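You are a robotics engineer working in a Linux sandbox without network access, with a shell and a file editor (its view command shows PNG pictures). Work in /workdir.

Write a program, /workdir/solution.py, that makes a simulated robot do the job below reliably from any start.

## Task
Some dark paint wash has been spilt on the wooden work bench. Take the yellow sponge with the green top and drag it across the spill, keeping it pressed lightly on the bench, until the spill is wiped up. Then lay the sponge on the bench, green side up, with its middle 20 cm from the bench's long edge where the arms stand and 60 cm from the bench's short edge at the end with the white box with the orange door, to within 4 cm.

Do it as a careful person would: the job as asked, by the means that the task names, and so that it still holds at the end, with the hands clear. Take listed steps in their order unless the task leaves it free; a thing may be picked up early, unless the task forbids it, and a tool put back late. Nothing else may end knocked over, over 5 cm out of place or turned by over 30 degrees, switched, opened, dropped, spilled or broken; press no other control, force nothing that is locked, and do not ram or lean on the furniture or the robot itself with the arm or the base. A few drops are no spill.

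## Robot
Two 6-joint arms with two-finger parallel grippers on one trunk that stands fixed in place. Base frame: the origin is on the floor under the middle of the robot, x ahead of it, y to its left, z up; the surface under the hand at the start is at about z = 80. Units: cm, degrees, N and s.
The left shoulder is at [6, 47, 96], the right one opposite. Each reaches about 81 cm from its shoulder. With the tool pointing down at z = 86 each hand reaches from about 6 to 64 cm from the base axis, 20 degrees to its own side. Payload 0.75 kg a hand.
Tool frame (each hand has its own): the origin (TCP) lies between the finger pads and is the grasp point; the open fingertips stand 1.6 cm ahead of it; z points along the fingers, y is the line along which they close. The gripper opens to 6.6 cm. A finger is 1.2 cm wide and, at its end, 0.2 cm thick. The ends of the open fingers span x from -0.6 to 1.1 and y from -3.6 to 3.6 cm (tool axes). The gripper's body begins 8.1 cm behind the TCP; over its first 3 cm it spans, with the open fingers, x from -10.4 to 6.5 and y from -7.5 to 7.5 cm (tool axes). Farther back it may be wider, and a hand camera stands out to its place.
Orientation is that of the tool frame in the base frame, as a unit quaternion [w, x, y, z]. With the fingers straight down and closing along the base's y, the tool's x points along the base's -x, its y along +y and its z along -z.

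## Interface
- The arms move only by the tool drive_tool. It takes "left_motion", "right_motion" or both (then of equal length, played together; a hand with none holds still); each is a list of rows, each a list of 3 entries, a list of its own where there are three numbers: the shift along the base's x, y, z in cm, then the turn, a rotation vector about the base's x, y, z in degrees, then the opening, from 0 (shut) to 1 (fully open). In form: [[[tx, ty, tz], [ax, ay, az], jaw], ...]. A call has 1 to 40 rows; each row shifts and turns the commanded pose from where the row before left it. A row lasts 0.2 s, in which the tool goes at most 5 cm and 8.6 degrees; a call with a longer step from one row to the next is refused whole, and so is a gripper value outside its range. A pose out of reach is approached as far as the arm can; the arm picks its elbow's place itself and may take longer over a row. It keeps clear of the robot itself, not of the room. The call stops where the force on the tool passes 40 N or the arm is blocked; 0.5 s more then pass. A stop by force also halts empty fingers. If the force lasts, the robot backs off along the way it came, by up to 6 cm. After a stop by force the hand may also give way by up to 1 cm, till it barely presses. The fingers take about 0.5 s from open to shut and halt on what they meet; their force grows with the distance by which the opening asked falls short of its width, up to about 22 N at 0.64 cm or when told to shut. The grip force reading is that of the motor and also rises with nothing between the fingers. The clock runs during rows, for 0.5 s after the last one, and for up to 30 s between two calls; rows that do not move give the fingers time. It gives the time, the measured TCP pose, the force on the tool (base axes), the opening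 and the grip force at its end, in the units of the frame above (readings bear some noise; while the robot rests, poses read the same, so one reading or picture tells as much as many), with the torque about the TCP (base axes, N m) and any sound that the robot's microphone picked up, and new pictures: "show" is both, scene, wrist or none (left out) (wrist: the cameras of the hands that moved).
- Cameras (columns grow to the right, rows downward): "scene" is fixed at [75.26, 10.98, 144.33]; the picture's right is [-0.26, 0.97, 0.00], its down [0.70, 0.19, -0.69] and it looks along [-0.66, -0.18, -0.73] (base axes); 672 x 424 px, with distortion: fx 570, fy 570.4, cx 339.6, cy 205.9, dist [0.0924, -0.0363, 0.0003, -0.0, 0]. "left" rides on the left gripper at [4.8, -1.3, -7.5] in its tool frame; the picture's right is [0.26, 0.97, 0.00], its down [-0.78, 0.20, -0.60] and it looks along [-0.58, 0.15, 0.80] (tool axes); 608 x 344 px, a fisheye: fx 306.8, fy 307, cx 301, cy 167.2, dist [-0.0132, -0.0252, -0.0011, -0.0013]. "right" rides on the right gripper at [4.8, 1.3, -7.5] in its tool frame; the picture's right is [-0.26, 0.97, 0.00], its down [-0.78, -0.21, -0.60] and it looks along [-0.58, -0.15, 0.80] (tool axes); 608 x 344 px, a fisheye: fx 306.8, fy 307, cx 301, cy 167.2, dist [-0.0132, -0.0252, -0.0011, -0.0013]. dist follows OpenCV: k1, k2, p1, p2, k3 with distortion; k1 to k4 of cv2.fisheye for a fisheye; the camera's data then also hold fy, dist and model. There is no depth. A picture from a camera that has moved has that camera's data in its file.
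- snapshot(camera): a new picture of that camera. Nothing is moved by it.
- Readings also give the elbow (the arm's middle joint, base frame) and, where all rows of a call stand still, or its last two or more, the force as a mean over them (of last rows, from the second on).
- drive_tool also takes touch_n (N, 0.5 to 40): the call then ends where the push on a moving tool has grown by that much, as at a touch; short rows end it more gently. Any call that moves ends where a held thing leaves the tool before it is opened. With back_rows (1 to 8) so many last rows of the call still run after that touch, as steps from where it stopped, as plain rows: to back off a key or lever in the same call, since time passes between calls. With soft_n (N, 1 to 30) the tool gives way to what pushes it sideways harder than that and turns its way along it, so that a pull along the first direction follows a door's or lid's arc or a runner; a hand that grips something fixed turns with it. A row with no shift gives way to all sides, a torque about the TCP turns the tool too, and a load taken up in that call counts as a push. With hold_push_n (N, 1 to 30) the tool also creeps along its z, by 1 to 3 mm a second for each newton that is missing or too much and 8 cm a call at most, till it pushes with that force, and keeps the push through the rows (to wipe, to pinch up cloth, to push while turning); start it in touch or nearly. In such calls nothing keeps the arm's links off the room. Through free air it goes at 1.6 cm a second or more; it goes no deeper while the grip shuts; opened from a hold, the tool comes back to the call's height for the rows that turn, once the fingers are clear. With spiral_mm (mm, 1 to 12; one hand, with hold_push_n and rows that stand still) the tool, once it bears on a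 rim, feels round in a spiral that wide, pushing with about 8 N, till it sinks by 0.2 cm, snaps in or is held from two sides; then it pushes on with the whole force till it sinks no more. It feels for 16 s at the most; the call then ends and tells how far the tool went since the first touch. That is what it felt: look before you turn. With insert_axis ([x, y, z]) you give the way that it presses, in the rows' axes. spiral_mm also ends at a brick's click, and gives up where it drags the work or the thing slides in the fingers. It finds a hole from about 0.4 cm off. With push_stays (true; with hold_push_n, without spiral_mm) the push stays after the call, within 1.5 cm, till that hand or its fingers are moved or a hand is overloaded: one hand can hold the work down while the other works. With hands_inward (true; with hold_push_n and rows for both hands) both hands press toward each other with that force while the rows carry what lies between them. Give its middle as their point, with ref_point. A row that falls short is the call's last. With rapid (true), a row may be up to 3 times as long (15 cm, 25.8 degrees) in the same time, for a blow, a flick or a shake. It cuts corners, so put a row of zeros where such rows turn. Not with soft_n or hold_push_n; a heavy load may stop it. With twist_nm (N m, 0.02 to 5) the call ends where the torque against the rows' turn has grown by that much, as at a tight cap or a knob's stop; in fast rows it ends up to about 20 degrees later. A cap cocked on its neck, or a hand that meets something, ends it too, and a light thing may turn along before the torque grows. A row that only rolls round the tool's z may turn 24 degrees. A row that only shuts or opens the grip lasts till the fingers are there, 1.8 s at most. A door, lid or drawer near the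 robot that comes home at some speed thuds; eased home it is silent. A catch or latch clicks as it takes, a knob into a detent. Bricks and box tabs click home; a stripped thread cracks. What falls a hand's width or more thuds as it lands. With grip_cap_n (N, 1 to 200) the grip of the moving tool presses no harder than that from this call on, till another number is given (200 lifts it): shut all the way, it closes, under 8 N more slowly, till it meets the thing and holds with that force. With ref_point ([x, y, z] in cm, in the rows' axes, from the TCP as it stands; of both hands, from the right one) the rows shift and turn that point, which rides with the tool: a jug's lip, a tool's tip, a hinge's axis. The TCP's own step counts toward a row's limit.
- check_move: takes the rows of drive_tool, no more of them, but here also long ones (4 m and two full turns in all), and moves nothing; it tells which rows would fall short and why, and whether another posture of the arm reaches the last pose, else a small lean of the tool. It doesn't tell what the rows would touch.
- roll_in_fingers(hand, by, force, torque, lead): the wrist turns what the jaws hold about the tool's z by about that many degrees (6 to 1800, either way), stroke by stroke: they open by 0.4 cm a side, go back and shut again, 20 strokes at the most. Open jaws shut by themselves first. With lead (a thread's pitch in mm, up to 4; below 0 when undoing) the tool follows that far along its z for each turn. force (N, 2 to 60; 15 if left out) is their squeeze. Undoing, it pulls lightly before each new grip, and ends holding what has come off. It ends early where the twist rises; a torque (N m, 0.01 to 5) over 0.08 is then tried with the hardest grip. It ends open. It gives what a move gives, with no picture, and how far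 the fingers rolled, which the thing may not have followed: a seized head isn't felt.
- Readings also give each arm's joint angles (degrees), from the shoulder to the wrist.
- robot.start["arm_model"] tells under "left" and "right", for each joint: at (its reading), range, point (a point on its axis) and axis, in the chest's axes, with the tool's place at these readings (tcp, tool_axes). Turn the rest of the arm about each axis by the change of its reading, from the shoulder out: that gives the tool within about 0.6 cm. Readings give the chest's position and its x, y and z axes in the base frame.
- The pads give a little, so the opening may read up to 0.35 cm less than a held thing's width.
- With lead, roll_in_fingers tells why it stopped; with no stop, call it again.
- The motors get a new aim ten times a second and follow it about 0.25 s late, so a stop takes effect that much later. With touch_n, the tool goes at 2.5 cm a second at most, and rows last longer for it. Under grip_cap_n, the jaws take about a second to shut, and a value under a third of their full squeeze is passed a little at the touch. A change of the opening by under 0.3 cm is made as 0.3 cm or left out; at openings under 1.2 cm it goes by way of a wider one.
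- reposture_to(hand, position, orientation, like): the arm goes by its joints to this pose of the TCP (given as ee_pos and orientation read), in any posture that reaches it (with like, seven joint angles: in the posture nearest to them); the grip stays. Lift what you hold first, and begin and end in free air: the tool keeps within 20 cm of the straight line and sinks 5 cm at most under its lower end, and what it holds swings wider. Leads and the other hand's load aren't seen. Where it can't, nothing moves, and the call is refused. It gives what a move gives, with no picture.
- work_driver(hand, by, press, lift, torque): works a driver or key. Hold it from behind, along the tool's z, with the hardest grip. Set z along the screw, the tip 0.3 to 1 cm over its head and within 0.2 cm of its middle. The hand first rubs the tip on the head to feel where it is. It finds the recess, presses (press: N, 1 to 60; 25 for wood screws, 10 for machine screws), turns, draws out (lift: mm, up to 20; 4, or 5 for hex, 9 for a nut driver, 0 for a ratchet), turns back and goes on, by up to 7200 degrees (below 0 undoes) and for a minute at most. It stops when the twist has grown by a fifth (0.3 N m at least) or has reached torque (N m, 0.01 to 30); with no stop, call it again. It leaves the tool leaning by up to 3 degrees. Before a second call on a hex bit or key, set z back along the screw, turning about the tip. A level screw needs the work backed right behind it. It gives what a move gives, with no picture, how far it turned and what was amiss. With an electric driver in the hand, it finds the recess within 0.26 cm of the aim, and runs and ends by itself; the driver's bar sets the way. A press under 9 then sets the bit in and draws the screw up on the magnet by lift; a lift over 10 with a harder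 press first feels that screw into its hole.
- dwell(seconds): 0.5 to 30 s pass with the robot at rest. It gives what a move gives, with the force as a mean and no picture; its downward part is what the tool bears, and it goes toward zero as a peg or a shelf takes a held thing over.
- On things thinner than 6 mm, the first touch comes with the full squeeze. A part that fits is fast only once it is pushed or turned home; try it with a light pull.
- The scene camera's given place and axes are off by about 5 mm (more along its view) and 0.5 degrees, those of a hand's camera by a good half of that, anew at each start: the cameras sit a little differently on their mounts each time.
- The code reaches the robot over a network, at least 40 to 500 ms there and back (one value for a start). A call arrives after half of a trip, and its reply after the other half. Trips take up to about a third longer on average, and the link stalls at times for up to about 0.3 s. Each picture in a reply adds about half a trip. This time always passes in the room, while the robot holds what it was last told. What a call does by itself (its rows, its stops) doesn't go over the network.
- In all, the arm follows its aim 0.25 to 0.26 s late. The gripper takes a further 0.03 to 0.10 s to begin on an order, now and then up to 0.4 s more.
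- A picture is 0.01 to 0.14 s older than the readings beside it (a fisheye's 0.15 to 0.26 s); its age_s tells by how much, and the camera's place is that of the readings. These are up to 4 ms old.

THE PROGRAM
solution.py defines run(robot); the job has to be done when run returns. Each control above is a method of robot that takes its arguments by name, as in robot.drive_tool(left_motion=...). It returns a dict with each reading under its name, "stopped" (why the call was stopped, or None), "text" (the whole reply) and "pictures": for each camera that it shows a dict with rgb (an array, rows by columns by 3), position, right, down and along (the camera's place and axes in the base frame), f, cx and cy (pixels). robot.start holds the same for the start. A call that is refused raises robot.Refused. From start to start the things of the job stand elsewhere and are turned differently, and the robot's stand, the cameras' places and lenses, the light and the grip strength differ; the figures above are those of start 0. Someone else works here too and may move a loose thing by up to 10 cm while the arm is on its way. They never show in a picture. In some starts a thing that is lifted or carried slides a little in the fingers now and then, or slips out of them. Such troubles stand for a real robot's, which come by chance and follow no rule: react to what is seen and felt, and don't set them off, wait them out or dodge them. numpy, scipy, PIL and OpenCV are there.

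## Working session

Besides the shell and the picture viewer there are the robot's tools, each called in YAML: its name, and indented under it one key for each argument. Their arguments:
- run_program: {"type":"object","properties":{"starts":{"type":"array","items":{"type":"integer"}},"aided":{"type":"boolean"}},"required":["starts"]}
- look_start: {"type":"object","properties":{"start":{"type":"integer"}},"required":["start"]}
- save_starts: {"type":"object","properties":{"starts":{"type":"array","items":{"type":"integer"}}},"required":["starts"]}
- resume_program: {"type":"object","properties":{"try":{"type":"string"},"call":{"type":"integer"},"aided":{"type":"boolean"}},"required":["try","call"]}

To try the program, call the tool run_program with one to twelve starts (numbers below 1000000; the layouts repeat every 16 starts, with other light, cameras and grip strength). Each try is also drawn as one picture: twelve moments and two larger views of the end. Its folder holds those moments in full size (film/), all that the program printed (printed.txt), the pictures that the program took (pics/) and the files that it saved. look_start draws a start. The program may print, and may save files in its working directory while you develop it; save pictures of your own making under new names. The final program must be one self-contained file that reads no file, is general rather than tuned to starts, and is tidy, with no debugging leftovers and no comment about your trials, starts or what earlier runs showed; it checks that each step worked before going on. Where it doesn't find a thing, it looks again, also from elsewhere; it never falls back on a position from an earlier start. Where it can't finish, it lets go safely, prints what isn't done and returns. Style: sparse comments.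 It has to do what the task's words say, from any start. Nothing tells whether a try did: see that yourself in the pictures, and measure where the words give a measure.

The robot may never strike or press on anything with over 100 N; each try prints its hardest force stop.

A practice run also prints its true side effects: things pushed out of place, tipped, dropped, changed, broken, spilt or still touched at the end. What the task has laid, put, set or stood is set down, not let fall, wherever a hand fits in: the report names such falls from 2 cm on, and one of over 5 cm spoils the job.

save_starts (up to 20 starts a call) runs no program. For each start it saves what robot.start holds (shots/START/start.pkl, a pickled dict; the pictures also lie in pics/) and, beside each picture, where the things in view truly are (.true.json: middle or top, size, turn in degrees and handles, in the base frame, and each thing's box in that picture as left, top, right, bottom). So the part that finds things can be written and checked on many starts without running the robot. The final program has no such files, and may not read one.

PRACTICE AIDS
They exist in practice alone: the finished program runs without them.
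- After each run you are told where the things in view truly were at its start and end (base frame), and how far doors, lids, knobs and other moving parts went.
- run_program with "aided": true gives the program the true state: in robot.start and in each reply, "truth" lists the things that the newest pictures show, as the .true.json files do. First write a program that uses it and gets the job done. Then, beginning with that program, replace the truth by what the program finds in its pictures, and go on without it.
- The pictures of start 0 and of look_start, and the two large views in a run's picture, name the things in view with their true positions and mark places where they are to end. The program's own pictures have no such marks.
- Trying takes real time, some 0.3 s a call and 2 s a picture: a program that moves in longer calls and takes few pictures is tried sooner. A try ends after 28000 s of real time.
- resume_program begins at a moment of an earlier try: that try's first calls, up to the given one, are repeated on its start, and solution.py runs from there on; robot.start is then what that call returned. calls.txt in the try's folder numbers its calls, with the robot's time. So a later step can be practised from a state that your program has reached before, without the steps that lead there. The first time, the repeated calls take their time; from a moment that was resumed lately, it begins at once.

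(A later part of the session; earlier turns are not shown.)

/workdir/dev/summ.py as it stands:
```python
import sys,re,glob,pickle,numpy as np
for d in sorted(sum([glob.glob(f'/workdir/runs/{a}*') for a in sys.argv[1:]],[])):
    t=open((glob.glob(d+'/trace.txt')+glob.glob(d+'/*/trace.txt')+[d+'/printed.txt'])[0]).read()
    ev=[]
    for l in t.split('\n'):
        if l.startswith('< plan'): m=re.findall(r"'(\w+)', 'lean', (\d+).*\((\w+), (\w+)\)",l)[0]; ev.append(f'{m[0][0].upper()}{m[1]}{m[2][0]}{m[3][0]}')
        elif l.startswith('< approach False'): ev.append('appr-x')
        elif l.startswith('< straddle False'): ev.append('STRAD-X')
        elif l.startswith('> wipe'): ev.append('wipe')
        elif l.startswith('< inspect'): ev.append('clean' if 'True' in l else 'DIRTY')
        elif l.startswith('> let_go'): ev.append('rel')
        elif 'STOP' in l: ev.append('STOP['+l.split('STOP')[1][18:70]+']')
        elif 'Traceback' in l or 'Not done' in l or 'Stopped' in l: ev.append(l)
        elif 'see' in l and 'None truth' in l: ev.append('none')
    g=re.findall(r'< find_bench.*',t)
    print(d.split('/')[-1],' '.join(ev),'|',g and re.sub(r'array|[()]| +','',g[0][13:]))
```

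run_program:
  starts: [11,13,16,17,18,19,20,21,22,23,24,25]
  aided: true

```text
start 11: the program ran to its end; ended at 109 s after 77 calls; force stops 0; side effects: none; picture: runs/013_start11/film.png
truly, at the start (base frame, cm): sponge middle [29.4, 13.6, 81.6], turned -8.0 degrees; bench front strip top [35.0, 65.0, 80.0], turned -90.0 degrees; white brick panel middle [54.5, -1.0, 80.5], turned -88.0 degrees; grey brick panel middle [55.0, -14.5, 80.5], turned -93.0 degrees; miniature cushion middle [51.0, 22.5, 80.4], turned -86.0 degrees; miniature cushion middle [50.4, 32.4, 80.4], turned -122.0 degrees; miniature cushion middle [53.8, 26.6, 80.4], turned -55.0 degrees; miniature log middle [52.9, 16.0, 80.7], turned -90.0 degrees; miniature log middle [53.8, 14.8, 80.7], turned -90.0 degrees; miniature log middle [53.2, 12.9, 80.7], turned -90.0 degrees; log dish middle [53.5, 13.5, 80.7], turned -90.0 degrees; miniature cushion middle [53.2, 35.8, 80.4], turned -78.0 degrees; miniature log middle [54.1, 11.2, 80.7], turned -90.0 degrees; miniature potted palm middle [58.0, 30.0, 81.1], turned -70.0 degrees; miniature book middle [58.0, 24.0, 80.2], turned -105.0 degrees; miniature book middle [58.0, 18.6, 80.2], turned -55.0 degrees
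truly, at the end (base frame, cm): sponge middle [41.5, 9.2, 81.6], turned -51.0 degrees; bench front strip top [35.0, 65.0, 80.0], turned -90.0 degrees; miniature cushion middle [50.4, 32.4, 80.4], turned -122.0 degrees; stirring stick middle [52.5, -31.0, 80.1], turned -84.0 degrees; mixing cup middle [55.0, -44.0, 82.5], turned -90.0 degrees; miniature cushion middle [51.0, 22.5, 80.4], turned -86.0 degrees; miniature cushion middle [53.8, 26.6, 80.4], turned -55.0 degrees; blue glue brush middle [58.1, -26.8, 80.4], turned -92.0 degrees; miniature log middle [52.9, 16.0, 80.7], turned -90.0 degrees; miniature book middle [58.0, 24.0, 80.2], turned -105.0 degrees; red paint brush middle [61.4, -26.3, 80.4], turned -86.0 degrees; miniature log middle [53.8, 14.8, 80.7], turned -90.0 degrees; miniature book middle [58.6, 21.3, 80.2], turned -80.0 degrees; grey brick panel middle [55.0, -14.5, 80.5], turned -93.0 degrees; log dish middle [53.5, 13.5, 80.7], turned -90.0 degrees; miniature log middle [53.2, 12.9, 80.7], turned -90.0 degrees
The spill is wiped up.
The sponge lies at its place.

start 13: the program ran to its end; ended at 107 s after 79 calls; force stops 0; side effects: none; picture: runs/013_start13/film.png
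truly, at the start (base frame, cm): sponge middle [36.6, 12.4, 81.6], turned -44.0 degrees; bench front strip top [35.0, 65.0, 80.0], turned -90.0 degrees; white brick panel middle [54.5, -1.0, 80.5], turned -88.0 degrees; grey brick panel middle [55.0, -14.5, 80.5], turned -93.0 degrees; miniature log middle [54.1, 11.2, 80.7], turned -90.0 degrees; miniature log middle [53.2, 12.9, 80.7], turned -90.0 degrees; log dish middle [53.5, 13.5, 80.7], turned -90.0 degrees; miniature log middle [53.8, 14.8, 80.7], turned -90.0 degrees; miniature log middle [52.9, 16.0, 80.7], turned -90.0 degrees; stirring stick middle [52.5, -31.0, 80.1], turned -84.0 degrees; blue glue brush middle [58.1, -26.8, 80.4], turned -92.0 degrees; plywood floor panel middle [66.5, -4.0, 80.4], turned -89.0 degrees; miniature cushion middle [51.0, 22.5, 80.4], turned -86.0 degrees; red paint brush middle [61.4, -26.3, 80.4], turned -86.0 degrees; grey paint pot lid middle [69.5, -15.0, 85.3], turned -90.0 degrees; miniature book middle [58.0, 18.6, 80.2], turned -55.0 degrees
truly, at the end (base frame, cm): sponge middle [40.3, 8.6, 81.6], turned -51.0 degrees; bench front strip top [35.0, 65.0, 80.0], turned -90.0 degrees; miniature cushion middle [50.4, 32.4, 80.4], turned -122.0 degrees; stirring stick middle [52.5, -31.0, 80.1], turned -84.0 degrees; mixing cup middle [55.0, -44.0, 82.5], turned -90.0 degrees; miniature cushion middle [53.2, 35.8, 80.4], turned -78.0 degrees; miniature cushion middle [51.0, 22.5, 80.4], turned -86.0 degrees; miniature cushion middle [53.8, 26.6, 80.4], turned -55.0 degrees; miniature potted palm middle [58.0, 30.0, 81.1], turned -70.0 degrees; blue glue brush middle [58.1, -26.8, 80.4], turned -92.0 degrees; miniature log middle [52.9, 16.0, 80.7], turned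 -90.0 degrees; miniature book middle [58.0, 24.0, 80.2], turned -105.0 degrees; red paint brush middle [61.4, -26.3, 80.4], turned -86.0 degrees; miniature console table middle [64.0, 35.0, 81.8], turned -88.0 degrees; miniature log middle [53.8, 14.8, 80.7], turned -90.0 degrees; grey brick panel middle [55.0, -14.5, 80.5], turned -93.0 degrees
The spill is wiped up.
The sponge lies at its place.

start 16: the program ran to its end; ended at 130 s after 78 calls; force stops 0; side effects: none; picture: runs/013_start16/film.png
truly, at the start (base frame, cm): sponge middle [39.5, 5.1, 81.6], turned 42.0 degrees; bench front strip top [35.0, 60.0, 80.0], turned -90.0 degrees; grey brick panel middle [55.0, -19.5, 80.5], turned -93.0 degrees; miniature cushion middle [51.0, 17.5, 80.4], turned -86.0 degrees; white brick panel middle [54.5, -6.0, 80.5], turned -88.0 degrees; miniature log middle [52.9, 11.0, 80.7], turned -90.0 degrees; miniature log middle [53.2, 7.9, 80.7], turned -90.0 degrees; miniature log middle [53.8, 9.8, 80.7], turned -90.0 degrees; log dish middle [53.5, 8.5, 80.7], turned -90.0 degrees; miniature log middle [54.1, 6.2, 80.7], turned -90.0 degrees; miniature cushion middle [50.4, 27.4, 80.4], turned -122.0 degrees; stirring stick middle [52.5, -36.0, 80.1], turned -84.0 degrees; miniature cushion middle [53.8, 21.6, 80.4], turned -55.0 degrees; blue glue brush middle [58.1, -31.8, 80.4], turned -92.0 degrees; miniature book middle [58.0, 13.6, 80.2], turned -55.0 degrees; miniature book middle [58.0, 19.0, 80.2], turned -105.0 degrees
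truly, at the end (base frame, cm): sponge middle [41.6, 6.4, 81.6], turned 55.0 degrees; miniature cushion middle [50.4, 27.4, 80.4], turned -122.0 degrees; stirring stick middle [52.5, -36.0, 80.1], turned -84.0 degrees; miniature cushion middle [53.2, 30.8, 80.4], turned -78.0 degrees; mixing cup middle [55.0, -49.0, 82.5], turned -90.0 degrees; miniature cushion middle [53.8, 21.6, 80.4], turned -55.0 degrees; miniature cushion middle [51.0, 17.5, 80.4], turned -86.0 degrees; blue glue brush middle [58.1, -31.8, 80.4], turned -92.0 degrees; miniature potted palm middle [58.0, 25.0, 81.1], turned -70.0 degrees; grey brick panel middle [55.0, -19.5, 80.5], turned -93.0 degrees; red paint brush middle [61.4, -31.3, 80.4], turned -86.0 degrees; miniature console table middle [64.0, 30.0, 81.8], turned -88.0 degrees; miniature book middle [58.0, 19.0, 80.2], turned -105.0 degrees; miniature log middle [52.9, 11.0, 80.7], turned -90.0 degrees; brush water jar middle [66.0, -45.0, 84.2], turned -90.0 degrees; miniature book middle [58.6, 16.3, 80.2], turned -80.0 degrees
The spill is wiped up.
The sponge lies at its place.

start 17: the program ran to its end; ended at 117 s after 88 calls; force stops 0; side effects: none; picture: runs/013_start17/film.png
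truly, at the start (base frame, cm): sponge middle [44.0, 13.4, 81.6], turned -113.0 degrees; bench front strip top [35.0, 70.0, 80.0], turned -90.0 degrees; grey brick panel middle [55.0, -9.5, 80.5], turned -93.0 degrees; stirring stick middle [52.5, -26.0, 80.1], turned -84.0 degrees; white brick panel middle [54.5, 4.0, 80.5], turned -88.0 degrees; blue glue brush middle [58.1, -21.8, 80.4], turned -92.0 degrees; red paint brush middle [61.4, -21.3, 80.4], turned -86.0 degrees; miniature cushion middle [51.0, 27.5, 80.4], turned -86.0 degrees; miniature log middle [52.9, 21.0, 80.7], turned -90.0 degrees; miniature log middle [53.2, 17.9, 80.7], turned -90.0 degrees; miniature log middle [53.8, 19.8, 80.7], turned -90.0 degrees; log dish middle [53.5, 18.5, 80.7], turned -90.0 degrees; miniature log middle [54.1, 16.2, 80.7], turned -90.0 degrees; dark wash pot lid middle [68.6, -16.6, 85.3], turned -90.0 degrees; grey paint pot lid middle [69.5, -10.0, 85.3], turned -90.0 degrees; miniature cushion middle [53.8, 31.6, 80.4], turned -55.0 degrees
truly, at the end (base frame, cm): sponge middle [40.5, 15.6, 81.6], turned -37.0 degrees; miniature cushion middle [50.4, 37.4, 80.4], turned -122.0 degrees; mixing cup middle [55.0, -39.0, 82.5], turned -90.0 degrees; miniature cushion middle [51.0, 27.5, 80.4], turned -86.0 degrees; stirring stick middle [52.5, -26.0, 80.1], turned -84.0 degrees; miniature cushion middle [53.8, 31.6, 80.4], turned -55.0 degrees; miniature potted palm middle [58.0, 35.0, 81.1], turned -70.0 degrees; miniature log middle [52.9, 21.0, 80.7], turned -90.0 degrees; miniature log middle [53.8, 19.8, 80.7], turned -90.0 degrees; miniature book middle [58.0, 29.0, 80.2], turned -105.0 degrees; log dish middle [53.5, 18.5, 80.7], turned -90.0 degrees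; miniature log middle [53.2, 17.9, 80.7], turned -90.0 degrees; blue glue brush middle [58.1, -21.8, 80.4], turned -92.0 degrees; miniature log middle [54.1, 16.2, 80.7], turned -90.0 degrees; miniature console table middle [64.0, 40.0, 81.8], turned -88.0 degrees; brush water jar middle [66.0, -35.0, 84.2], turned -90.0 degrees
The spill is wiped up.
The sponge lies at its place.

start 18: the program ran to its end; ended at 111 s after 77 calls; force stops 0; side effects: none; picture: runs/013_start18/film.png
truly, at the start (base frame, cm): sponge middle [41.4, 17.6, 81.6], turned -86.0 degrees; bench front strip top [35.0, 70.0, 80.0], turned -90.0 degrees; miniature cushion middle [51.0, 27.5, 80.4], turned -86.0 degrees; miniature log middle [52.9, 21.0, 80.7], turned -90.0 degrees; miniature log middle [53.2, 17.9, 80.7], turned -90.0 degrees; miniature log middle [53.8, 19.8, 80.7], turned -90.0 degrees; log dish middle [53.5, 18.5, 80.7], turned -90.0 degrees; miniature log middle [54.1, 16.2, 80.7], turned -90.0 degrees; miniature cushion middle [53.8, 31.6, 80.4], turned -55.0 degrees; miniature cushion middle [50.4, 37.4, 80.4], turned -122.0 degrees; miniature book middle [58.0, 23.6, 80.2], turned -55.0 degrees; miniature book middle [58.0, 29.0, 80.2], turned -105.0 degrees; miniature book middle [58.6, 26.3, 80.2], turned -80.0 degrees; miniature potted palm middle [58.0, 35.0, 81.1], turned -70.0 degrees; miniature cushion middle [53.2, 40.8, 80.4], turned -78.0 degrees; white brick panel middle [54.5, 4.0, 80.5], turned -88.0 degrees
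truly, at the end (base frame, cm): sponge middle [41.4, 15.7, 81.6], turned -42.0 degrees; mixing cup middle [55.0, -39.0, 82.5], turned -90.0 degrees; miniature cushion middle [51.0, 27.5, 80.4], turned -86.0 degrees; miniature cushion middle [53.8, 31.6, 80.4], turned -55.0 degrees; stirring stick middle [52.5, -26.0, 80.1], turned -84.0 degrees; miniature potted palm middle [58.0, 35.0, 81.1], turned -70.0 degrees; miniature book middle [58.0, 29.0, 80.2], turned -105.0 degrees; log dish middle [53.5, 18.5, 80.7], turned -90.0 degrees; miniature log middle [53.2, 17.9, 80.7], turned -90.0 degrees; miniature book middle [58.6, 26.3, 80.2], turned -80.0 degrees; blue glue brush middle [58.1, -21.8, 80.4], turned -92.0 degrees; miniature console table middle [64.0, 40.0, 81.8], turned -88.0 degrees; miniature log middle [54.1, 16.2, 80.7], turned -90.0 degrees; brush water jar middle [66.0, -35.0, 84.2], turned -90.0 degrees; red paint brush middle [61.4, -21.3, 80.4], turned -86.0 degrees; miniature coffee table middle [66.0, 33.5, 81.0], turned -93.0 degrees
truly, parts that move: miniature lamp switch slides from 0 (shut) to 4 (open) mm: 0 at the start, 0 to 0 on the way, 0 at the end
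The spill is wiped up.
The sponge lies at its place.

start 19: the program ran to its end; ended at 107 s after 88 calls; force stops 0; side effects: none; picture: runs/013_start19/film.png
truly, at the start (base frame, cm): sponge middle [37.5, 16.8, 81.6], turned -11.0 degrees; bench front strip top [35.0, 65.0, 80.0], turned -90.0 degrees; miniature cushion middle [50.4, 32.4, 80.4], turned -122.0 degrees; miniature cushion middle [53.2, 35.8, 80.4], turned -78.0 degrees; miniature cushion middle [51.0, 22.5, 80.4], turned -86.0 degrees; miniature cushion middle [53.8, 26.6, 80.4], turned -55.0 degrees; miniature potted palm middle [58.0, 30.0, 81.1], turned -70.0 degrees; miniature log middle [52.9, 16.0, 80.7], turned -90.0 degrees; miniature console table middle [64.0, 35.0, 81.8], turned -88.0 degrees; miniature log middle [53.8, 14.8, 80.7], turned -90.0 degrees; log dish middle [53.5, 13.5, 80.7], turned -90.0 degrees; miniature log middle [53.2, 12.9, 80.7], turned -90.0 degrees; miniature coffee table middle [66.0, 28.5, 81.0], turned -93.0 degrees; miniature vase middle [63.5, 23.0, 80.8], turned -90.0 degrees; miniature log middle [54.1, 11.2, 80.7], turned -90.0 degrees; white brick panel middle [54.5, -1.0, 80.5], turned -88.0 degrees
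truly, at the end (base frame, cm): sponge middle [40.6, 9.0, 81.6], turned -50.0 degrees; miniature cushion middle [50.4, 32.4, 80.4], turned -122.0 degrees; stirring stick middle [52.5, -31.0, 80.1], turned -84.0 degrees; mixing cup middle [55.0, -44.0, 82.5], turned -90.0 degrees; miniature cushion middle [51.0, 22.5, 80.4], turned -86.0 degrees; miniature cushion middle [53.8, 26.6, 80.4], turned -55.0 degrees; miniature potted palm middle [58.0, 30.0, 81.1], turned -70.0 degrees; blue glue brush middle [58.1, -26.8, 80.4], turned -92.0 degrees; miniature book middle [58.0, 24.0, 80.2], turned -105.0 degrees; miniature log middle [52.9, 16.0, 80.7], turned -90.0 degrees; miniature console table middle [64.0, 35.0, 81.8], turned -88.0 degrees; red paint brush middle [61.4, -26.3, 80.4], turned -86.0 degrees; miniature log middle [53.8, 14.8, 80.7], turned -90.0 degrees; grey brick panel middle [55.0, -14.5, 80.5], turned -93.0 degrees; miniature book middle [58.6, 21.3, 80.2], turned -80.0 degrees; log dish middle [53.5, 13.5, 80.7], turned -90.0 degrees
The spill is wiped up.
The sponge lies at its place.

start 20: the program ran to its end; ended at 100 s after 78 calls; force stops 0; side effects: none; picture: runs/013_start20/film.png
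truly, at the start (base frame, cm): sponge middle [29.6, 5.1, 81.6], turned 39.0 degrees; bench front strip top [35.0, 60.0, 80.0], turned -90.0 degrees; grey brick panel middle [55.0, -19.5, 80.5], turned -93.0 degrees; white brick panel middle [54.5, -6.0, 80.5], turned -88.0 degrees; miniature cushion middle [51.0, 17.5, 80.4], turned -86.0 degrees; stirring stick middle [52.5, -36.0, 80.1], turned -84.0 degrees; miniature log middle [52.9, 11.0, 80.7], turned -90.0 degrees; blue glue brush middle [58.1, -31.8, 80.4], turned -92.0 degrees; miniature log middle [53.2, 7.9, 80.7], turned -90.0 degrees; miniature log middle [53.8, 9.8, 80.7], turned -90.0 degrees; log dish middle [53.5, 8.5, 80.7], turned -90.0 degrees; miniature log middle [54.1, 6.2, 80.7], turned -90.0 degrees; miniature cushion middle [50.4, 27.4, 80.4], turned -122.0 degrees; miniature cushion middle [53.8, 21.6, 80.4], turned -55.0 degrees; red paint brush middle [61.4, -31.3, 80.4], turned -86.0 degrees; grey paint pot lid middle [69.5, -20.0, 85.3], turned -90.0 degrees
truly, at the end (base frame, cm): sponge middle [42.0, 5.4, 81.6], turned 58.0 degrees; miniature cushion middle [50.4, 27.4, 80.4], turned -122.0 degrees; stirring stick middle [52.5, -36.0, 80.1], turned -84.0 degrees; miniature cushion middle [53.2, 30.8, 80.4], turned -78.0 degrees; mixing cup middle [55.0, -49.0, 82.5], turned -90.0 degrees; miniature cushion middle [53.8, 21.6, 80.4], turned -55.0 degrees; miniature cushion middle [51.0, 17.5, 80.4], turned -86.0 degrees; blue glue brush middle [58.1, -31.8, 80.4], turned -92.0 degrees; miniature potted palm middle [58.0, 25.0, 81.1], turned -70.0 degrees; grey brick panel middle [55.0, -19.5, 80.5], turned -93.0 degrees; red paint brush middle [61.4, -31.3, 80.4], turned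 -86.0 degrees; miniature console table middle [64.0, 30.0, 81.8], turned -88.0 degrees; miniature book middle [58.0, 19.0, 80.2], turned -105.0 degrees; miniature log middle [52.9, 11.0, 80.7], turned -90.0 degrees; brush water jar middle [66.0, -45.0, 84.2], turned -90.0 degrees; miniature book middle [58.6, 16.3, 80.2], turned -80.0 degrees
The spill is wiped up.
The sponge lies at its place.

start 21: the program ran to its end; ended at 114 s after 90 calls; force stops 0; side effects: none; picture: runs/013_start21/film.png
truly, at the start (base frame, cm): sponge middle [39.2, 5.1, 81.6], turned 52.0 degrees; bench front strip top [35.0, 65.0, 80.0], turned -90.0 degrees; miniature cushion middle [51.0, 22.5, 80.4], turned -86.0 degrees; miniature cushion middle [50.4, 32.4, 80.4], turned -122.0 degrees; miniature log middle [52.9, 16.0, 80.7], turned -90.0 degrees; miniature cushion middle [53.8, 26.6, 80.4], turned -55.0 degrees; miniature log middle [53.8, 14.8, 80.7], turned -90.0 degrees; miniature log middle [53.2, 12.9, 80.7], turned -90.0 degrees; log dish middle [53.5, 13.5, 80.7], turned -90.0 degrees; miniature cushion middle [53.2, 35.8, 80.4], turned -78.0 degrees; miniature potted palm middle [58.0, 30.0, 81.1], turned -70.0 degrees; miniature book middle [58.0, 24.0, 80.2], turned -105.0 degrees; grey brick panel middle [55.0, -14.5, 80.5], turned -93.0 degrees; miniature book middle [58.0, 18.6, 80.2], turned -55.0 degrees; miniature book middle [58.6, 21.3, 80.2], turned -80.0 degrees; white brick panel middle [54.5, -1.0, 80.5], turned -88.0 degrees
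truly, at the end (base frame, cm): sponge middle [41.0, 10.8, 81.6], turned 136.0 degrees; stirring stick middle [52.5, -31.0, 80.1], turned -84.0 degrees; mixing cup middle [55.0, -44.0, 82.5], turned -90.0 degrees; miniature cushion middle [51.0, 22.5, 80.4], turned -86.0 degrees; miniature cushion middle [53.8, 26.6, 80.4], turned -55.0 degrees; miniature potted palm middle [58.0, 30.0, 81.1], turned -70.0 degrees; blue glue brush middle [58.1, -26.8, 80.4], turned -92.0 degrees; miniature book middle [58.0, 24.0, 80.2], turned -105.0 degrees; miniature console table middle [64.0, 35.0, 81.8], turned -88.0 degrees; red paint brush middle [61.4, -26.3, 80.4], turned -86.0 degrees; miniature book middle [58.6, 21.3, 80.2], turned -80.0 degrees; grey brick panel middle [55.0, -14.5, 80.5], turned -93.0 degrees; log dish middle [53.5, 13.5, 80.7], turned -90.0 degrees; brush water jar middle [66.0, -40.0, 84.2], turned -90.0 degrees; miniature book middle [58.0, 18.6, 80.2], turned -55.0 degrees; miniature vase middle [63.5, 23.0, 80.8], turned -90.0 degrees
The spill is wiped up.
The sponge lies at its place.

start 22: the program ran to its end; ended at 104 s after 76 calls; force stops 0; side effects: none; picture: runs/013_start22/film.png
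truly, at the start (base frame, cm): sponge middle [29.3, 25.5, 81.6], turned -130.0 degrees; bench front strip top [35.0, 70.0, 80.0], turned -90.0 degrees; miniature cushion middle [51.0, 27.5, 80.4], turned -86.0 degrees; white brick panel middle [54.5, 4.0, 80.5], turned -88.0 degrees; miniature cushion middle [50.4, 37.4, 80.4], turned -122.0 degrees; grey brick panel middle [55.0, -9.5, 80.5], turned -93.0 degrees; miniature cushion middle [53.8, 31.6, 80.4], turned -55.0 degrees; miniature log middle [52.9, 21.0, 80.7], turned -90.0 degrees; miniature log middle [53.8, 19.8, 80.7], turned -90.0 degrees; miniature log middle [53.2, 17.9, 80.7], turned -90.0 degrees; log dish middle [53.5, 18.5, 80.7], turned -90.0 degrees; miniature cushion middle [53.2, 40.8, 80.4], turned -78.0 degrees; miniature log middle [54.1, 16.2, 80.7], turned -90.0 degrees; miniature potted palm middle [58.0, 35.0, 81.1], turned -70.0 degrees; miniature book middle [58.0, 29.0, 80.2], turned -105.0 degrees; miniature book middle [58.0, 23.6, 80.2], turned -55.0 degrees
truly, at the end (base frame, cm): sponge middle [39.9, 14.4, 81.6], turned -47.0 degrees; miniature cushion middle [50.4, 37.4, 80.4], turned -122.0 degrees; mixing cup middle [55.0, -39.0, 82.5], turned -90.0 degrees; miniature cushion middle [51.0, 27.5, 80.4], turned -86.0 degrees; stirring stick middle [52.5, -26.0, 80.1], turned -84.0 degrees; miniature cushion middle [53.8, 31.6, 80.4], turned -55.0 degrees; miniature potted palm middle [58.0, 35.0, 81.1], turned -70.0 degrees; miniature log middle [52.9, 21.0, 80.7], turned -90.0 degrees; miniature book middle [58.0, 29.0, 80.2], turned -105.0 degrees; miniature log middle [53.8, 19.8, 80.7], turned -90.0 degrees; log dish middle [53.5, 18.5, 80.7], turned -90.0 degrees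; miniature log middle [53.2, 17.9, 80.7], turned -90.0 degrees; miniature book middle [58.6, 26.3, 80.2], turned -80.0 degrees; blue glue brush middle [58.1, -21.8, 80.4], turned -92.0 degrees; miniature book middle [58.0, 23.6, 80.2], turned -55.0 degrees; miniature log middle [54.1, 16.2, 80.7], turned -90.0 degrees
The spill is wiped up.
The sponge lies at its place.

start 23: the program ran to its end; ended at 114 s after 78 calls; force stops 0; side effects: none; picture: runs/013_start23/film.png
truly, at the start (base frame, cm): sponge middle [30.7, -1.0, 81.6], turned 15.0 degrees; bench front strip top [40.0, 60.0, 80.0], turned -90.0 degrees; miniature cushion middle [56.0, 17.5, 80.4], turned -86.0 degrees; miniature log middle [57.9, 11.0, 80.7], turned -90.0 degrees; miniature cushion middle [55.4, 27.4, 80.4], turned -122.0 degrees; miniature log middle [58.8, 9.8, 80.7], turned -90.0 degrees; miniature log middle [58.2, 7.9, 80.7], turned -90.0 degrees; miniature cushion middle [58.8, 21.6, 80.4], turned -55.0 degrees; log dish middle [58.5, 8.5, 80.7], turned -90.0 degrees; miniature log middle [59.1, 6.2, 80.7], turned -90.0 degrees; miniature cushion middle [58.2, 30.8, 80.4], turned -78.0 degrees; miniature book middle [63.0, 13.6, 80.2], turned -55.0 degrees; miniature book middle [63.0, 19.0, 80.2], turned -105.0 degrees; miniature book middle [63.6, 16.3, 80.2], turned -80.0 degrees; miniature potted palm middle [63.0, 25.0, 81.1], turned -70.0 degrees; miniature vase middle [68.5, 18.0, 80.8], turned -90.0 degrees
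truly, at the end (base frame, cm): sponge middle [46.7, 3.1, 81.6], turned 48.0 degrees; bench front strip top [40.0, 60.0, 80.0], turned -90.0 degrees; miniature cushion middle [55.4, 27.4, 80.4], turned -122.0 degrees; stirring stick middle [57.5, -36.0, 80.1], turned -84.0 degrees; miniature cushion middle [58.2, 30.8, 80.4], turned -78.0 degrees; mixing cup middle [60.0, -49.0, 82.5], turned -90.0 degrees; miniature cushion middle [56.0, 17.5, 80.4], turned -86.0 degrees; miniature cushion middle [58.8, 21.6, 80.4], turned -55.0 degrees; blue glue brush middle [63.1, -31.8, 80.4], turned -92.0 degrees; miniature potted palm middle [63.0, 25.0, 81.1], turned -70.0 degrees; grey brick panel middle [60.0, -19.5, 80.5], turned -93.0 degrees; red paint brush middle [66.4, -31.3, 80.4], turned -86.0 degrees; miniature book middle [63.0, 19.0, 80.2], turned -105.0 degrees; miniature log middle [57.9, 11.0, 80.7], turned -90.0 degrees; miniature console table middle [69.0, 30.0, 81.8], turned -88.0 degrees
The spill is wiped up.
The sponge lies at its place.

start 24: the program ran to its end; ended at 160 s after 153 calls; force stops 0; side effects: sponge tipped; sponge is still touched; picture: runs/013_start24/film.png
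truly, at the start (base frame, cm): sponge middle [45.3, 21.7, 81.6], turned 99.0 degrees; bench front strip top [40.0, 70.0, 80.0], turned -90.0 degrees; miniature cushion middle [56.0, 27.5, 80.4], turned -86.0 degrees; miniature cushion middle [55.4, 37.4, 80.4], turned -122.0 degrees; miniature log middle [57.9, 21.0, 80.7], turned -90.0 degrees; miniature cushion middle [58.8, 31.6, 80.4], turned -55.0 degrees; miniature log middle [58.2, 17.9, 80.7], turned -90.0 degrees; miniature log middle [58.8, 19.8, 80.7], turned -90.0 degrees; log dish middle [58.5, 18.5, 80.7], turned -90.0 degrees; miniature log middle [59.1, 16.2, 80.7], turned -90.0 degrees; grey brick panel middle [60.0, -9.5, 80.5], turned -93.0 degrees; white brick panel middle [59.5, 4.0, 80.5], turned -88.0 degrees; miniature cushion middle [58.2, 40.8, 80.4], turned -78.0 degrees; miniature potted palm middle [63.0, 35.0, 81.1], turned -70.0 degrees; miniature book middle [63.0, 29.0, 80.2], turned -105.0 degrees; miniature book middle [63.0, 23.6, 80.2], turned -55.0 degrees
truly, at the end (base frame, cm): sponge middle [28.8, 37.1, 99.7], turned -178.0 degrees; miniature cushion middle [56.0, 27.5, 80.4], turned -86.0 degrees; mixing cup middle [60.0, -39.0, 82.5], turned -90.0 degrees; stirring stick middle [57.5, -26.0, 80.1], turned -84.0 degrees; miniature log middle [57.9, 21.0, 80.7], turned -90.0 degrees; miniature log middle [58.8, 19.8, 80.7], turned -90.0 degrees; miniature log middle [58.2, 17.9, 80.7], turned -90.0 degrees; log dish middle [58.5, 18.5, 80.7], turned -90.0 degrees; miniature book middle [63.0, 29.0, 80.2], turned -105.0 degrees; miniature book middle [63.6, 26.3, 80.2], turned -80.0 degrees; miniature log middle [59.1, 16.2, 80.7], turned -90.0 degrees; miniature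 book middle [63.0, 23.6, 80.2], turned -55.0 degrees; blue glue brush middle [63.1, -21.8, 80.4], turned -92.0 degrees; miniature console table middle [69.0, 40.0, 81.8], turned -88.0 degrees
Stopped: the sponge wasn't found lying green side up.
Not done: the spill isn't wiped up.
Not done: the sponge isn't laid at its place.

start 25: the program ran to its end; ended at 251 s after 197 calls; force stops 0; side effects: none; picture: runs/013_start25/film.png
truly, at the start (base frame, cm): sponge middle [26.7, 18.0, 81.6], turned -158.0 degrees; bench front strip top [35.0, 65.0, 80.0], turned -90.0 degrees; white brick panel middle [54.5, -1.0, 80.5], turned -88.0 degrees; grey brick panel middle [55.0, -14.5, 80.5], turned -93.0 degrees; miniature cushion middle [51.0, 22.5, 80.4], turned -86.0 degrees; miniature cushion middle [50.4, 32.4, 80.4], turned -122.0 degrees; miniature log middle [54.1, 11.2, 80.7], turned -90.0 degrees; miniature log middle [53.2, 12.9, 80.7], turned -90.0 degrees; miniature cushion middle [53.8, 26.6, 80.4], turned -55.0 degrees; miniature log middle [52.9, 16.0, 80.7], turned -90.0 degrees; log dish middle [53.5, 13.5, 80.7], turned -90.0 degrees; stirring stick middle [52.5, -31.0, 80.1], turned -84.0 degrees; miniature log middle [53.8, 14.8, 80.7], turned -90.0 degrees; blue glue brush middle [58.1, -26.8, 80.4], turned -92.0 degrees; miniature cushion middle [53.2, 35.8, 80.4], turned -78.0 degrees; miniature potted palm middle [58.0, 30.0, 81.1], turned -70.0 degrees
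truly, at the end (base frame, cm): sponge middle [41.4, 9.6, 81.6], turned 57.0 degrees; miniature cushion middle [50.4, 32.4, 80.4], turned -122.0 degrees; miniature cushion middle [53.2, 35.8, 80.4], turned -78.0 degrees; stirring stick middle [52.5, -31.0, 80.1], turned -84.0 degrees; mixing cup middle [55.0, -44.0, 82.5], turned -90.0 degrees; miniature cushion middle [51.0, 22.5, 80.4], turned -86.0 degrees; miniature cushion middle [53.8, 26.6, 80.4], turned -55.0 degrees; miniature potted palm middle [58.0, 30.0, 81.1], turned -70.0 degrees; blue glue brush middle [58.1, -26.8, 80.4], turned -93.0 degrees; miniature log middle [52.9, 16.0, 80.7], turned -90.0 degrees; miniature book middle [58.0, 24.0, 80.2], turned -105.0 degrees; miniature console table middle [64.0, 35.0, 81.8], turned -88.0 degrees; miniature log middle [53.8, 14.8, 80.7], turned -90.0 degrees; miniature book middle [58.6, 21.3, 80.2], turned -80.0 degrees; log dish middle [53.5, 13.5, 80.7], turned -90.0 degrees; miniature log middle [53.2, 12.9, 80.7], turned -90.0 degrees
The spill is wiped up.
The sponge lies at its place.
```

```bash
cd /workdir; python dev/summ.py 013 | cut -c1-200; sed -n '/< find_spill/,/< let_go/p' runs/013_start24/trace.txt | cut -c1-150 | grep -v "^< wipe" | head -75
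```

```text
013_start11 L30TT wipe clean rel | [21.82,-50.25],[41.77,9.77]
013_start13 L30TT wipe clean rel | [20.79,-50.89],[40.71,9.14]
013_start16 R30TT wipe clean rel | [22.34,-54.37],[41.63,5.86]
013_start17 L25TT appr-x none L25TT wipe clean rel | [20.77,-44.95],[40.27,15.21]
013_start18 L25TT wipe clean rel | [20.97,-43.47],[41.28,16.42]
013_start19 L30TT appr-x L30TT wipe clean rel | [20.63,-50.97],[40.57,9.05]
013_start20 R30TT wipe clean rel | [22.05,-55.08],[41.85,4.99]
013_start21 L30TT appr-x L30TT wipe clean rel | [21.14,-49.87],[40.7,10.28]
013_start22 L20TT wipe clean rel | [19.44,-45.17],[40.,14.64]
013_start23 R30TT wipe clean rel | [26.37,-56.71],[46.3,3.31]
013_start24 L30TT appr-x none L30TT wipe rel L30TT STRAD-X rel none none none none none none none none none Stopped: the sponge wasn't found lying green side up. Not done: the spill isn't wiped up. No
013_start25 L30TT wipe DIRTY rel none R30TT wipe rel R30TT wipe clean rel | [21.25,-50.6],[41.25,9.4]
< find_spill (array([43.9 , -2.81]), np.float64(52.125))
  #11 see scene ([44.86, 21.05], 98.5, 0.1, [0.0, 0.2]) truth ([45.3, 21.7, 81.6], 99.0, 0)
> plan at #11
< plan ('left', 'lean', 30, 'low', -1, 'yaw', -81, (True, True))
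> approach at #11
    #12 12s l  d [ 15.28 -12.67  -6.94] p [43.82 25.58 92.98] [-81.7  30.7  -1.2] F [-14.9, 4.0, -1.9] g 6.59 0.0 
    #13 13s l  d [ 0.43 -0.25 -0.09] p [44.15 25.44 92.93] [-81.6  30.3  -0.7] F [-14.0, 6.2, 0.0] g 6.59 0.1 
  #14 see hand ([44.69, 21.91], 93.9, 0.65, [-2.1, 0.9]) truth ([45.3, 21.7, 81.6], 99.0, 0)
  follow True toes [-3.65  2.99] [8.82 8.6 ] dyaw -4.4
    #15 15s l  d [-1.13 -2.21 -4.94] p [43.61 23.16 88.41] [-86.9  28.1  15.6] F [4.1, -0.1, 5.9] g 6.59 0.2 
    #16 15s l  d [-0.59  0.07 -0.42] p [43.04 23.19 87.78] [-86.5  27.9  15.2] F [6.8, -0.4, 4.4] g 6.59 0.0 
  #17 see hand ([46.05, 28.01], 92.7, 0.11, [-1.3, -0.3]) truth ([46.2, 28.2, 81.6], 99.0, 0)
  follow False toes [-5.99  0.43] [2.18 3.95] dyaw -1.2
< approach False
    #18 17s l  d [0.   0.   4.52] p [42.52 23.4  90.69] [-86.7  26.9  13.4] F [-2.0, 0.6, -10.4] g 6.59 0.0 
    #19 18s l  d [0.   0.   1.61] p [42.58 23.36 92.21] [-86.7  26.9  13.4] F [-1.3, 0.5, -10.6] g 6.59 0.1 
  #20 see hand None truth ([46.2, 28.2, 81.6], 99.0, 0)
    #21 21s l  d [-13.58  14.64   7.79] p [ 29.24  37.69 101.17] [-1.4 -0.8  3.1] F [0.3, -1.9, -9.3] g 6.59 0.0 
  #22 see scene ([45.69, 27.65], 98.8, 0.15, [0.1, 0.3]) truth ([46.2, 28.2, 81.6], 99.0, 0)
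> plan at #22
< plan ('left', 'lean', 30, 'low', -1, 'yaw', -81, (True, True))
> approach at #22
    #23 25s l  d [15.83 -5.76 -8.28] p [44.79 32.2  93.29] [-80.9  31.4  -1.8] F [-15.1, 0.7, -1.8] g 6.59 0.1 
    #24 26s l  d [ 0.28 -0.27 -0.4 ] p [45.11 31.91 93.15] [-81.5  30.6  -0.3] F [-9.6, 2.7, 1.8] g 6.59 0.1 
  #25 see hand ([45.51, 28.4], 93.6, 0.71, [-1.8, 0.6]) truth ([46.2, 28.2, 81.6], 99.0, 0)
  follow True toes [-3.5   3.13] [9.06 8.92] dyaw -4.9
    #26 27s l  d [-1.27 -2.17 -5.22] p [44.2  29.8  87.63] [-87.3  27.7  14.8] F [8.2, -1.2, 3.3] g 6.59 0.1 
  #27 see hand ([45.45, 27.72], 93.7, 0.4, [-3.3, 1.4]) truth ([46.2, 28.2, 81.6], 99.0, 0)
  follow True toes [-3.97  2.51] [2.43 3.96] dyaw 0.1
    #28 28s l  d [-0.14 -1.88 -1.39] p [44.13 27.89 86.69] [-87.2  26.9  16.1] F [3.1, 0.6, 7.1] g 6.59 0.1 
    #29 29s l  d [-0.07  0.03 -0.45] p [43.99 27.87 86.19] [-87.   26.8  15.5] F [2.3, 0.6, 5.9] g 6.59 0.0 
  #30 see hand ([45.62, 27.78], 93.2, 0.41, [-2.7, 0.5]) truth ([46.2, 28.2, 81.6], 99.0, 0)
  follow True toes [-4.41  2.03] [0.92 2.62] dyaw -0.5
< approach True
> straddle at #30
    #31 31s l  d [ 0.44  0.12 -1.76] p [43.84 27.92 84.05] [-87.6  26.8  13.8] F [-12.1, 4.2, 4.8] g 6.59 0.0 
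  #32 see hand ([45.57, 27.67], 93.4, 0.39, [-2.9, 0.9]) truth ([46.2, 28.2, 81.6], 99.0, 0)
  follow True toes [-4.59  1.91] [-1.15  0.33] dyaw 0.3
    #33 33s l  d [1.34 0.   0.41] p [45.29 27.97 84.54] [-87.3  27.1  15.2] F [-14.2, 3.0, 2.1] g 6.59 0.1 
    #34 34s l  d [ 0.53 -0.01 -0.13] p [45.86 27.96 84.4 ] [-87.6  27.2  14.8] F [-14.2, 3.5, 1.8] g 6.59 0.0 
    #35 35s l  d [ 0.42  0.03 -0.2 ] p [46.34 28.06 84.17] [-86.5  27.2   9.7] F [-15.2, 2.1, 1.8] g 6.59 0.1 
    #36 36s l  d [ 0.38 -0.05 -0.19] p [46.59 27.98 84.  ] [-87.2  26.8   6.2] F [-16.1, 2.2, 2.0] g 6.59 0.1 
    #37 37s l  d [ 0.46  0.05 -0.24] p [47.18 27.98 83.77] [-86.8  27.3   1.8] F [-14.7, 2.9, 2.5] g 6.59 0.1 
  #38 see hand ([47.17, 28.12], 94.0, 0.29, [-2.8, -0.1]) truth ([47.7, 28.3, 81.6], 99.0, 0)
  follow True toes [-3.28  3.38] [-0.93 -0.72] dyaw 0.7
    #39 38s l  d [ 0.1   0.43 -0.8 ] p [47.29 28.46 82.88] [-86.3  27.2   0.1] F [-15.6, 2.3, 1.4] g 6.59 0.0 
  #40 see hand ([47.22, 28.19], 94.1, 0.36, [-2.5, 0.7]) truth ([47.8, 28.4, 81.6], 99.0, 0)
  follow True toes [-3.27  3.39] [-1.6  -1.69] dyaw 0.4
< straddle True
> shut at #40
    #41 40s l  d [0. 0. 0.] p [47.35 28.37 82.97] [-86.1  27.4  -0. ] F [-6.0, 2.2, 5.0] g 3.13 24.5 
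< shut (None, 'ahead 0.26 lean 29.6 rest 82.88')
> wipe at #42
    #43 41s l  d [0.   0.   1.41] p [47.09 28.48 83.06] [-85.6  26.8  -1.4] F [-2.8, 0.4, -7.9] g 3.1 24.3 
    #44 42s l  d [0.   0.   1.32] p [46.89 28.54 83.99] [-85.8  26.6  -1.8] F [-2.4, -0.6, -9.3] g 3.1 24.7 
    #45 43s l  d [ 0.   0.  -0.8] p [47.1  28.47 84.06] [-86.1  26.8  -1.3] F [2.7, -0.2, -1.0] g 3.1 24.3 
    #46 45s l  d [ -3.68 -11.98   0.  ] p [43.49 16.8  84.57] [-85.9  26.9  -0.4] F [-12.7, 8.4, 2.4] g 3.1 24.1 
    #47 48s l  d [ -6.9  -22.56  -0.19] p [36.94 -5.69 84.19] [-52.8  29.1   3.7] F [-9.1, 20.8, 0.9] g 3.1 24.0 
    #48 52s lP d [0. 0. 0.] p [37.11 -5.94 84.09] [-52.6  29.7   3.9] F [-4.9, 10.1, 8.0] g 3.1 24.2 
    #49 54s lP d [0. 0. 0.] p [37.12 -5.96 84.09] [-52.6  29.7   3.9] F [-4.6, 8.2, 6.9] g 3.1 24.6 
> release at #49
    #50 58s lP d [0. 0. 0.] p [37.13 -6.   84.05] [-52.6  29.8   3.9] F [-8.2, 14.7, 5.7] g 3.1 23.9 
    #51 60s lP d [0. 0. 0.] p [37.15 -6.03 84.04] [-52.6  29.8   3.9] F [-3.0, 6.3, 7.0] g 3.1 24.5 
> let_go at #51
    #52 61s l  d [0. 0. 1.] p [37.12 -5.97 84.06] [-52.7  29.4   3.9] F [-4.1, 8.4, -0.2] g 3.1 24.0 
    #53 63s l  d [0. 0. 0.] p [37.04 -5.9  84.02] [-52.7  29.    3.9] F [1.0, -2.1, 0.3] g 6.59 0.1 
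    #54 64s l  d [0.  0.  1.5] p [36.84 -5.4  83.77] [-52.7  27.4   4.2] F [-3.2, 7.7, -6.5] g 6.59 0.1 
    #55 66s l  d [0.   0.   1.75] p [36.85 -5.4  84.9 ] [-52.8  26.8   4.3] F [-2.0, 3.1, -8.6] g 6.59 0.0 
    #56 66s l  d [0.   0.   0.62] p [36.85 -5.39 85.5 ] [-52.7  26.9   4.5] F [-1.0, 2.9, -9.9] g 6.59 0.1 
  #57 see hand ([37.35, -6.06], 127.0, -0.28, [-2.1, 2.9]) truth ([37.7, -5.7, 81.6], 131.0, 0)
    #58 68s l  d [0.   0.   1.42] p [36.86 -5.51 86.88] [-52.8  26.8   4.3] F [-1.3, 3.4, -7.8] g 6.59 0.1 
  #59 see hand ([37.38, -6.07], 127.2, -0.24, [-2.2, 3.0]) truth ([37.7, -5.7, 81.6], 131.0, 0)
    #60 69s l  d [0.   0.   5.42] p [37.1  -5.89 92.19] [-52.6  26.9   4.5] F [-1.7, 2.6, -9.2] g 6.59 0.1 
< let_go None
```

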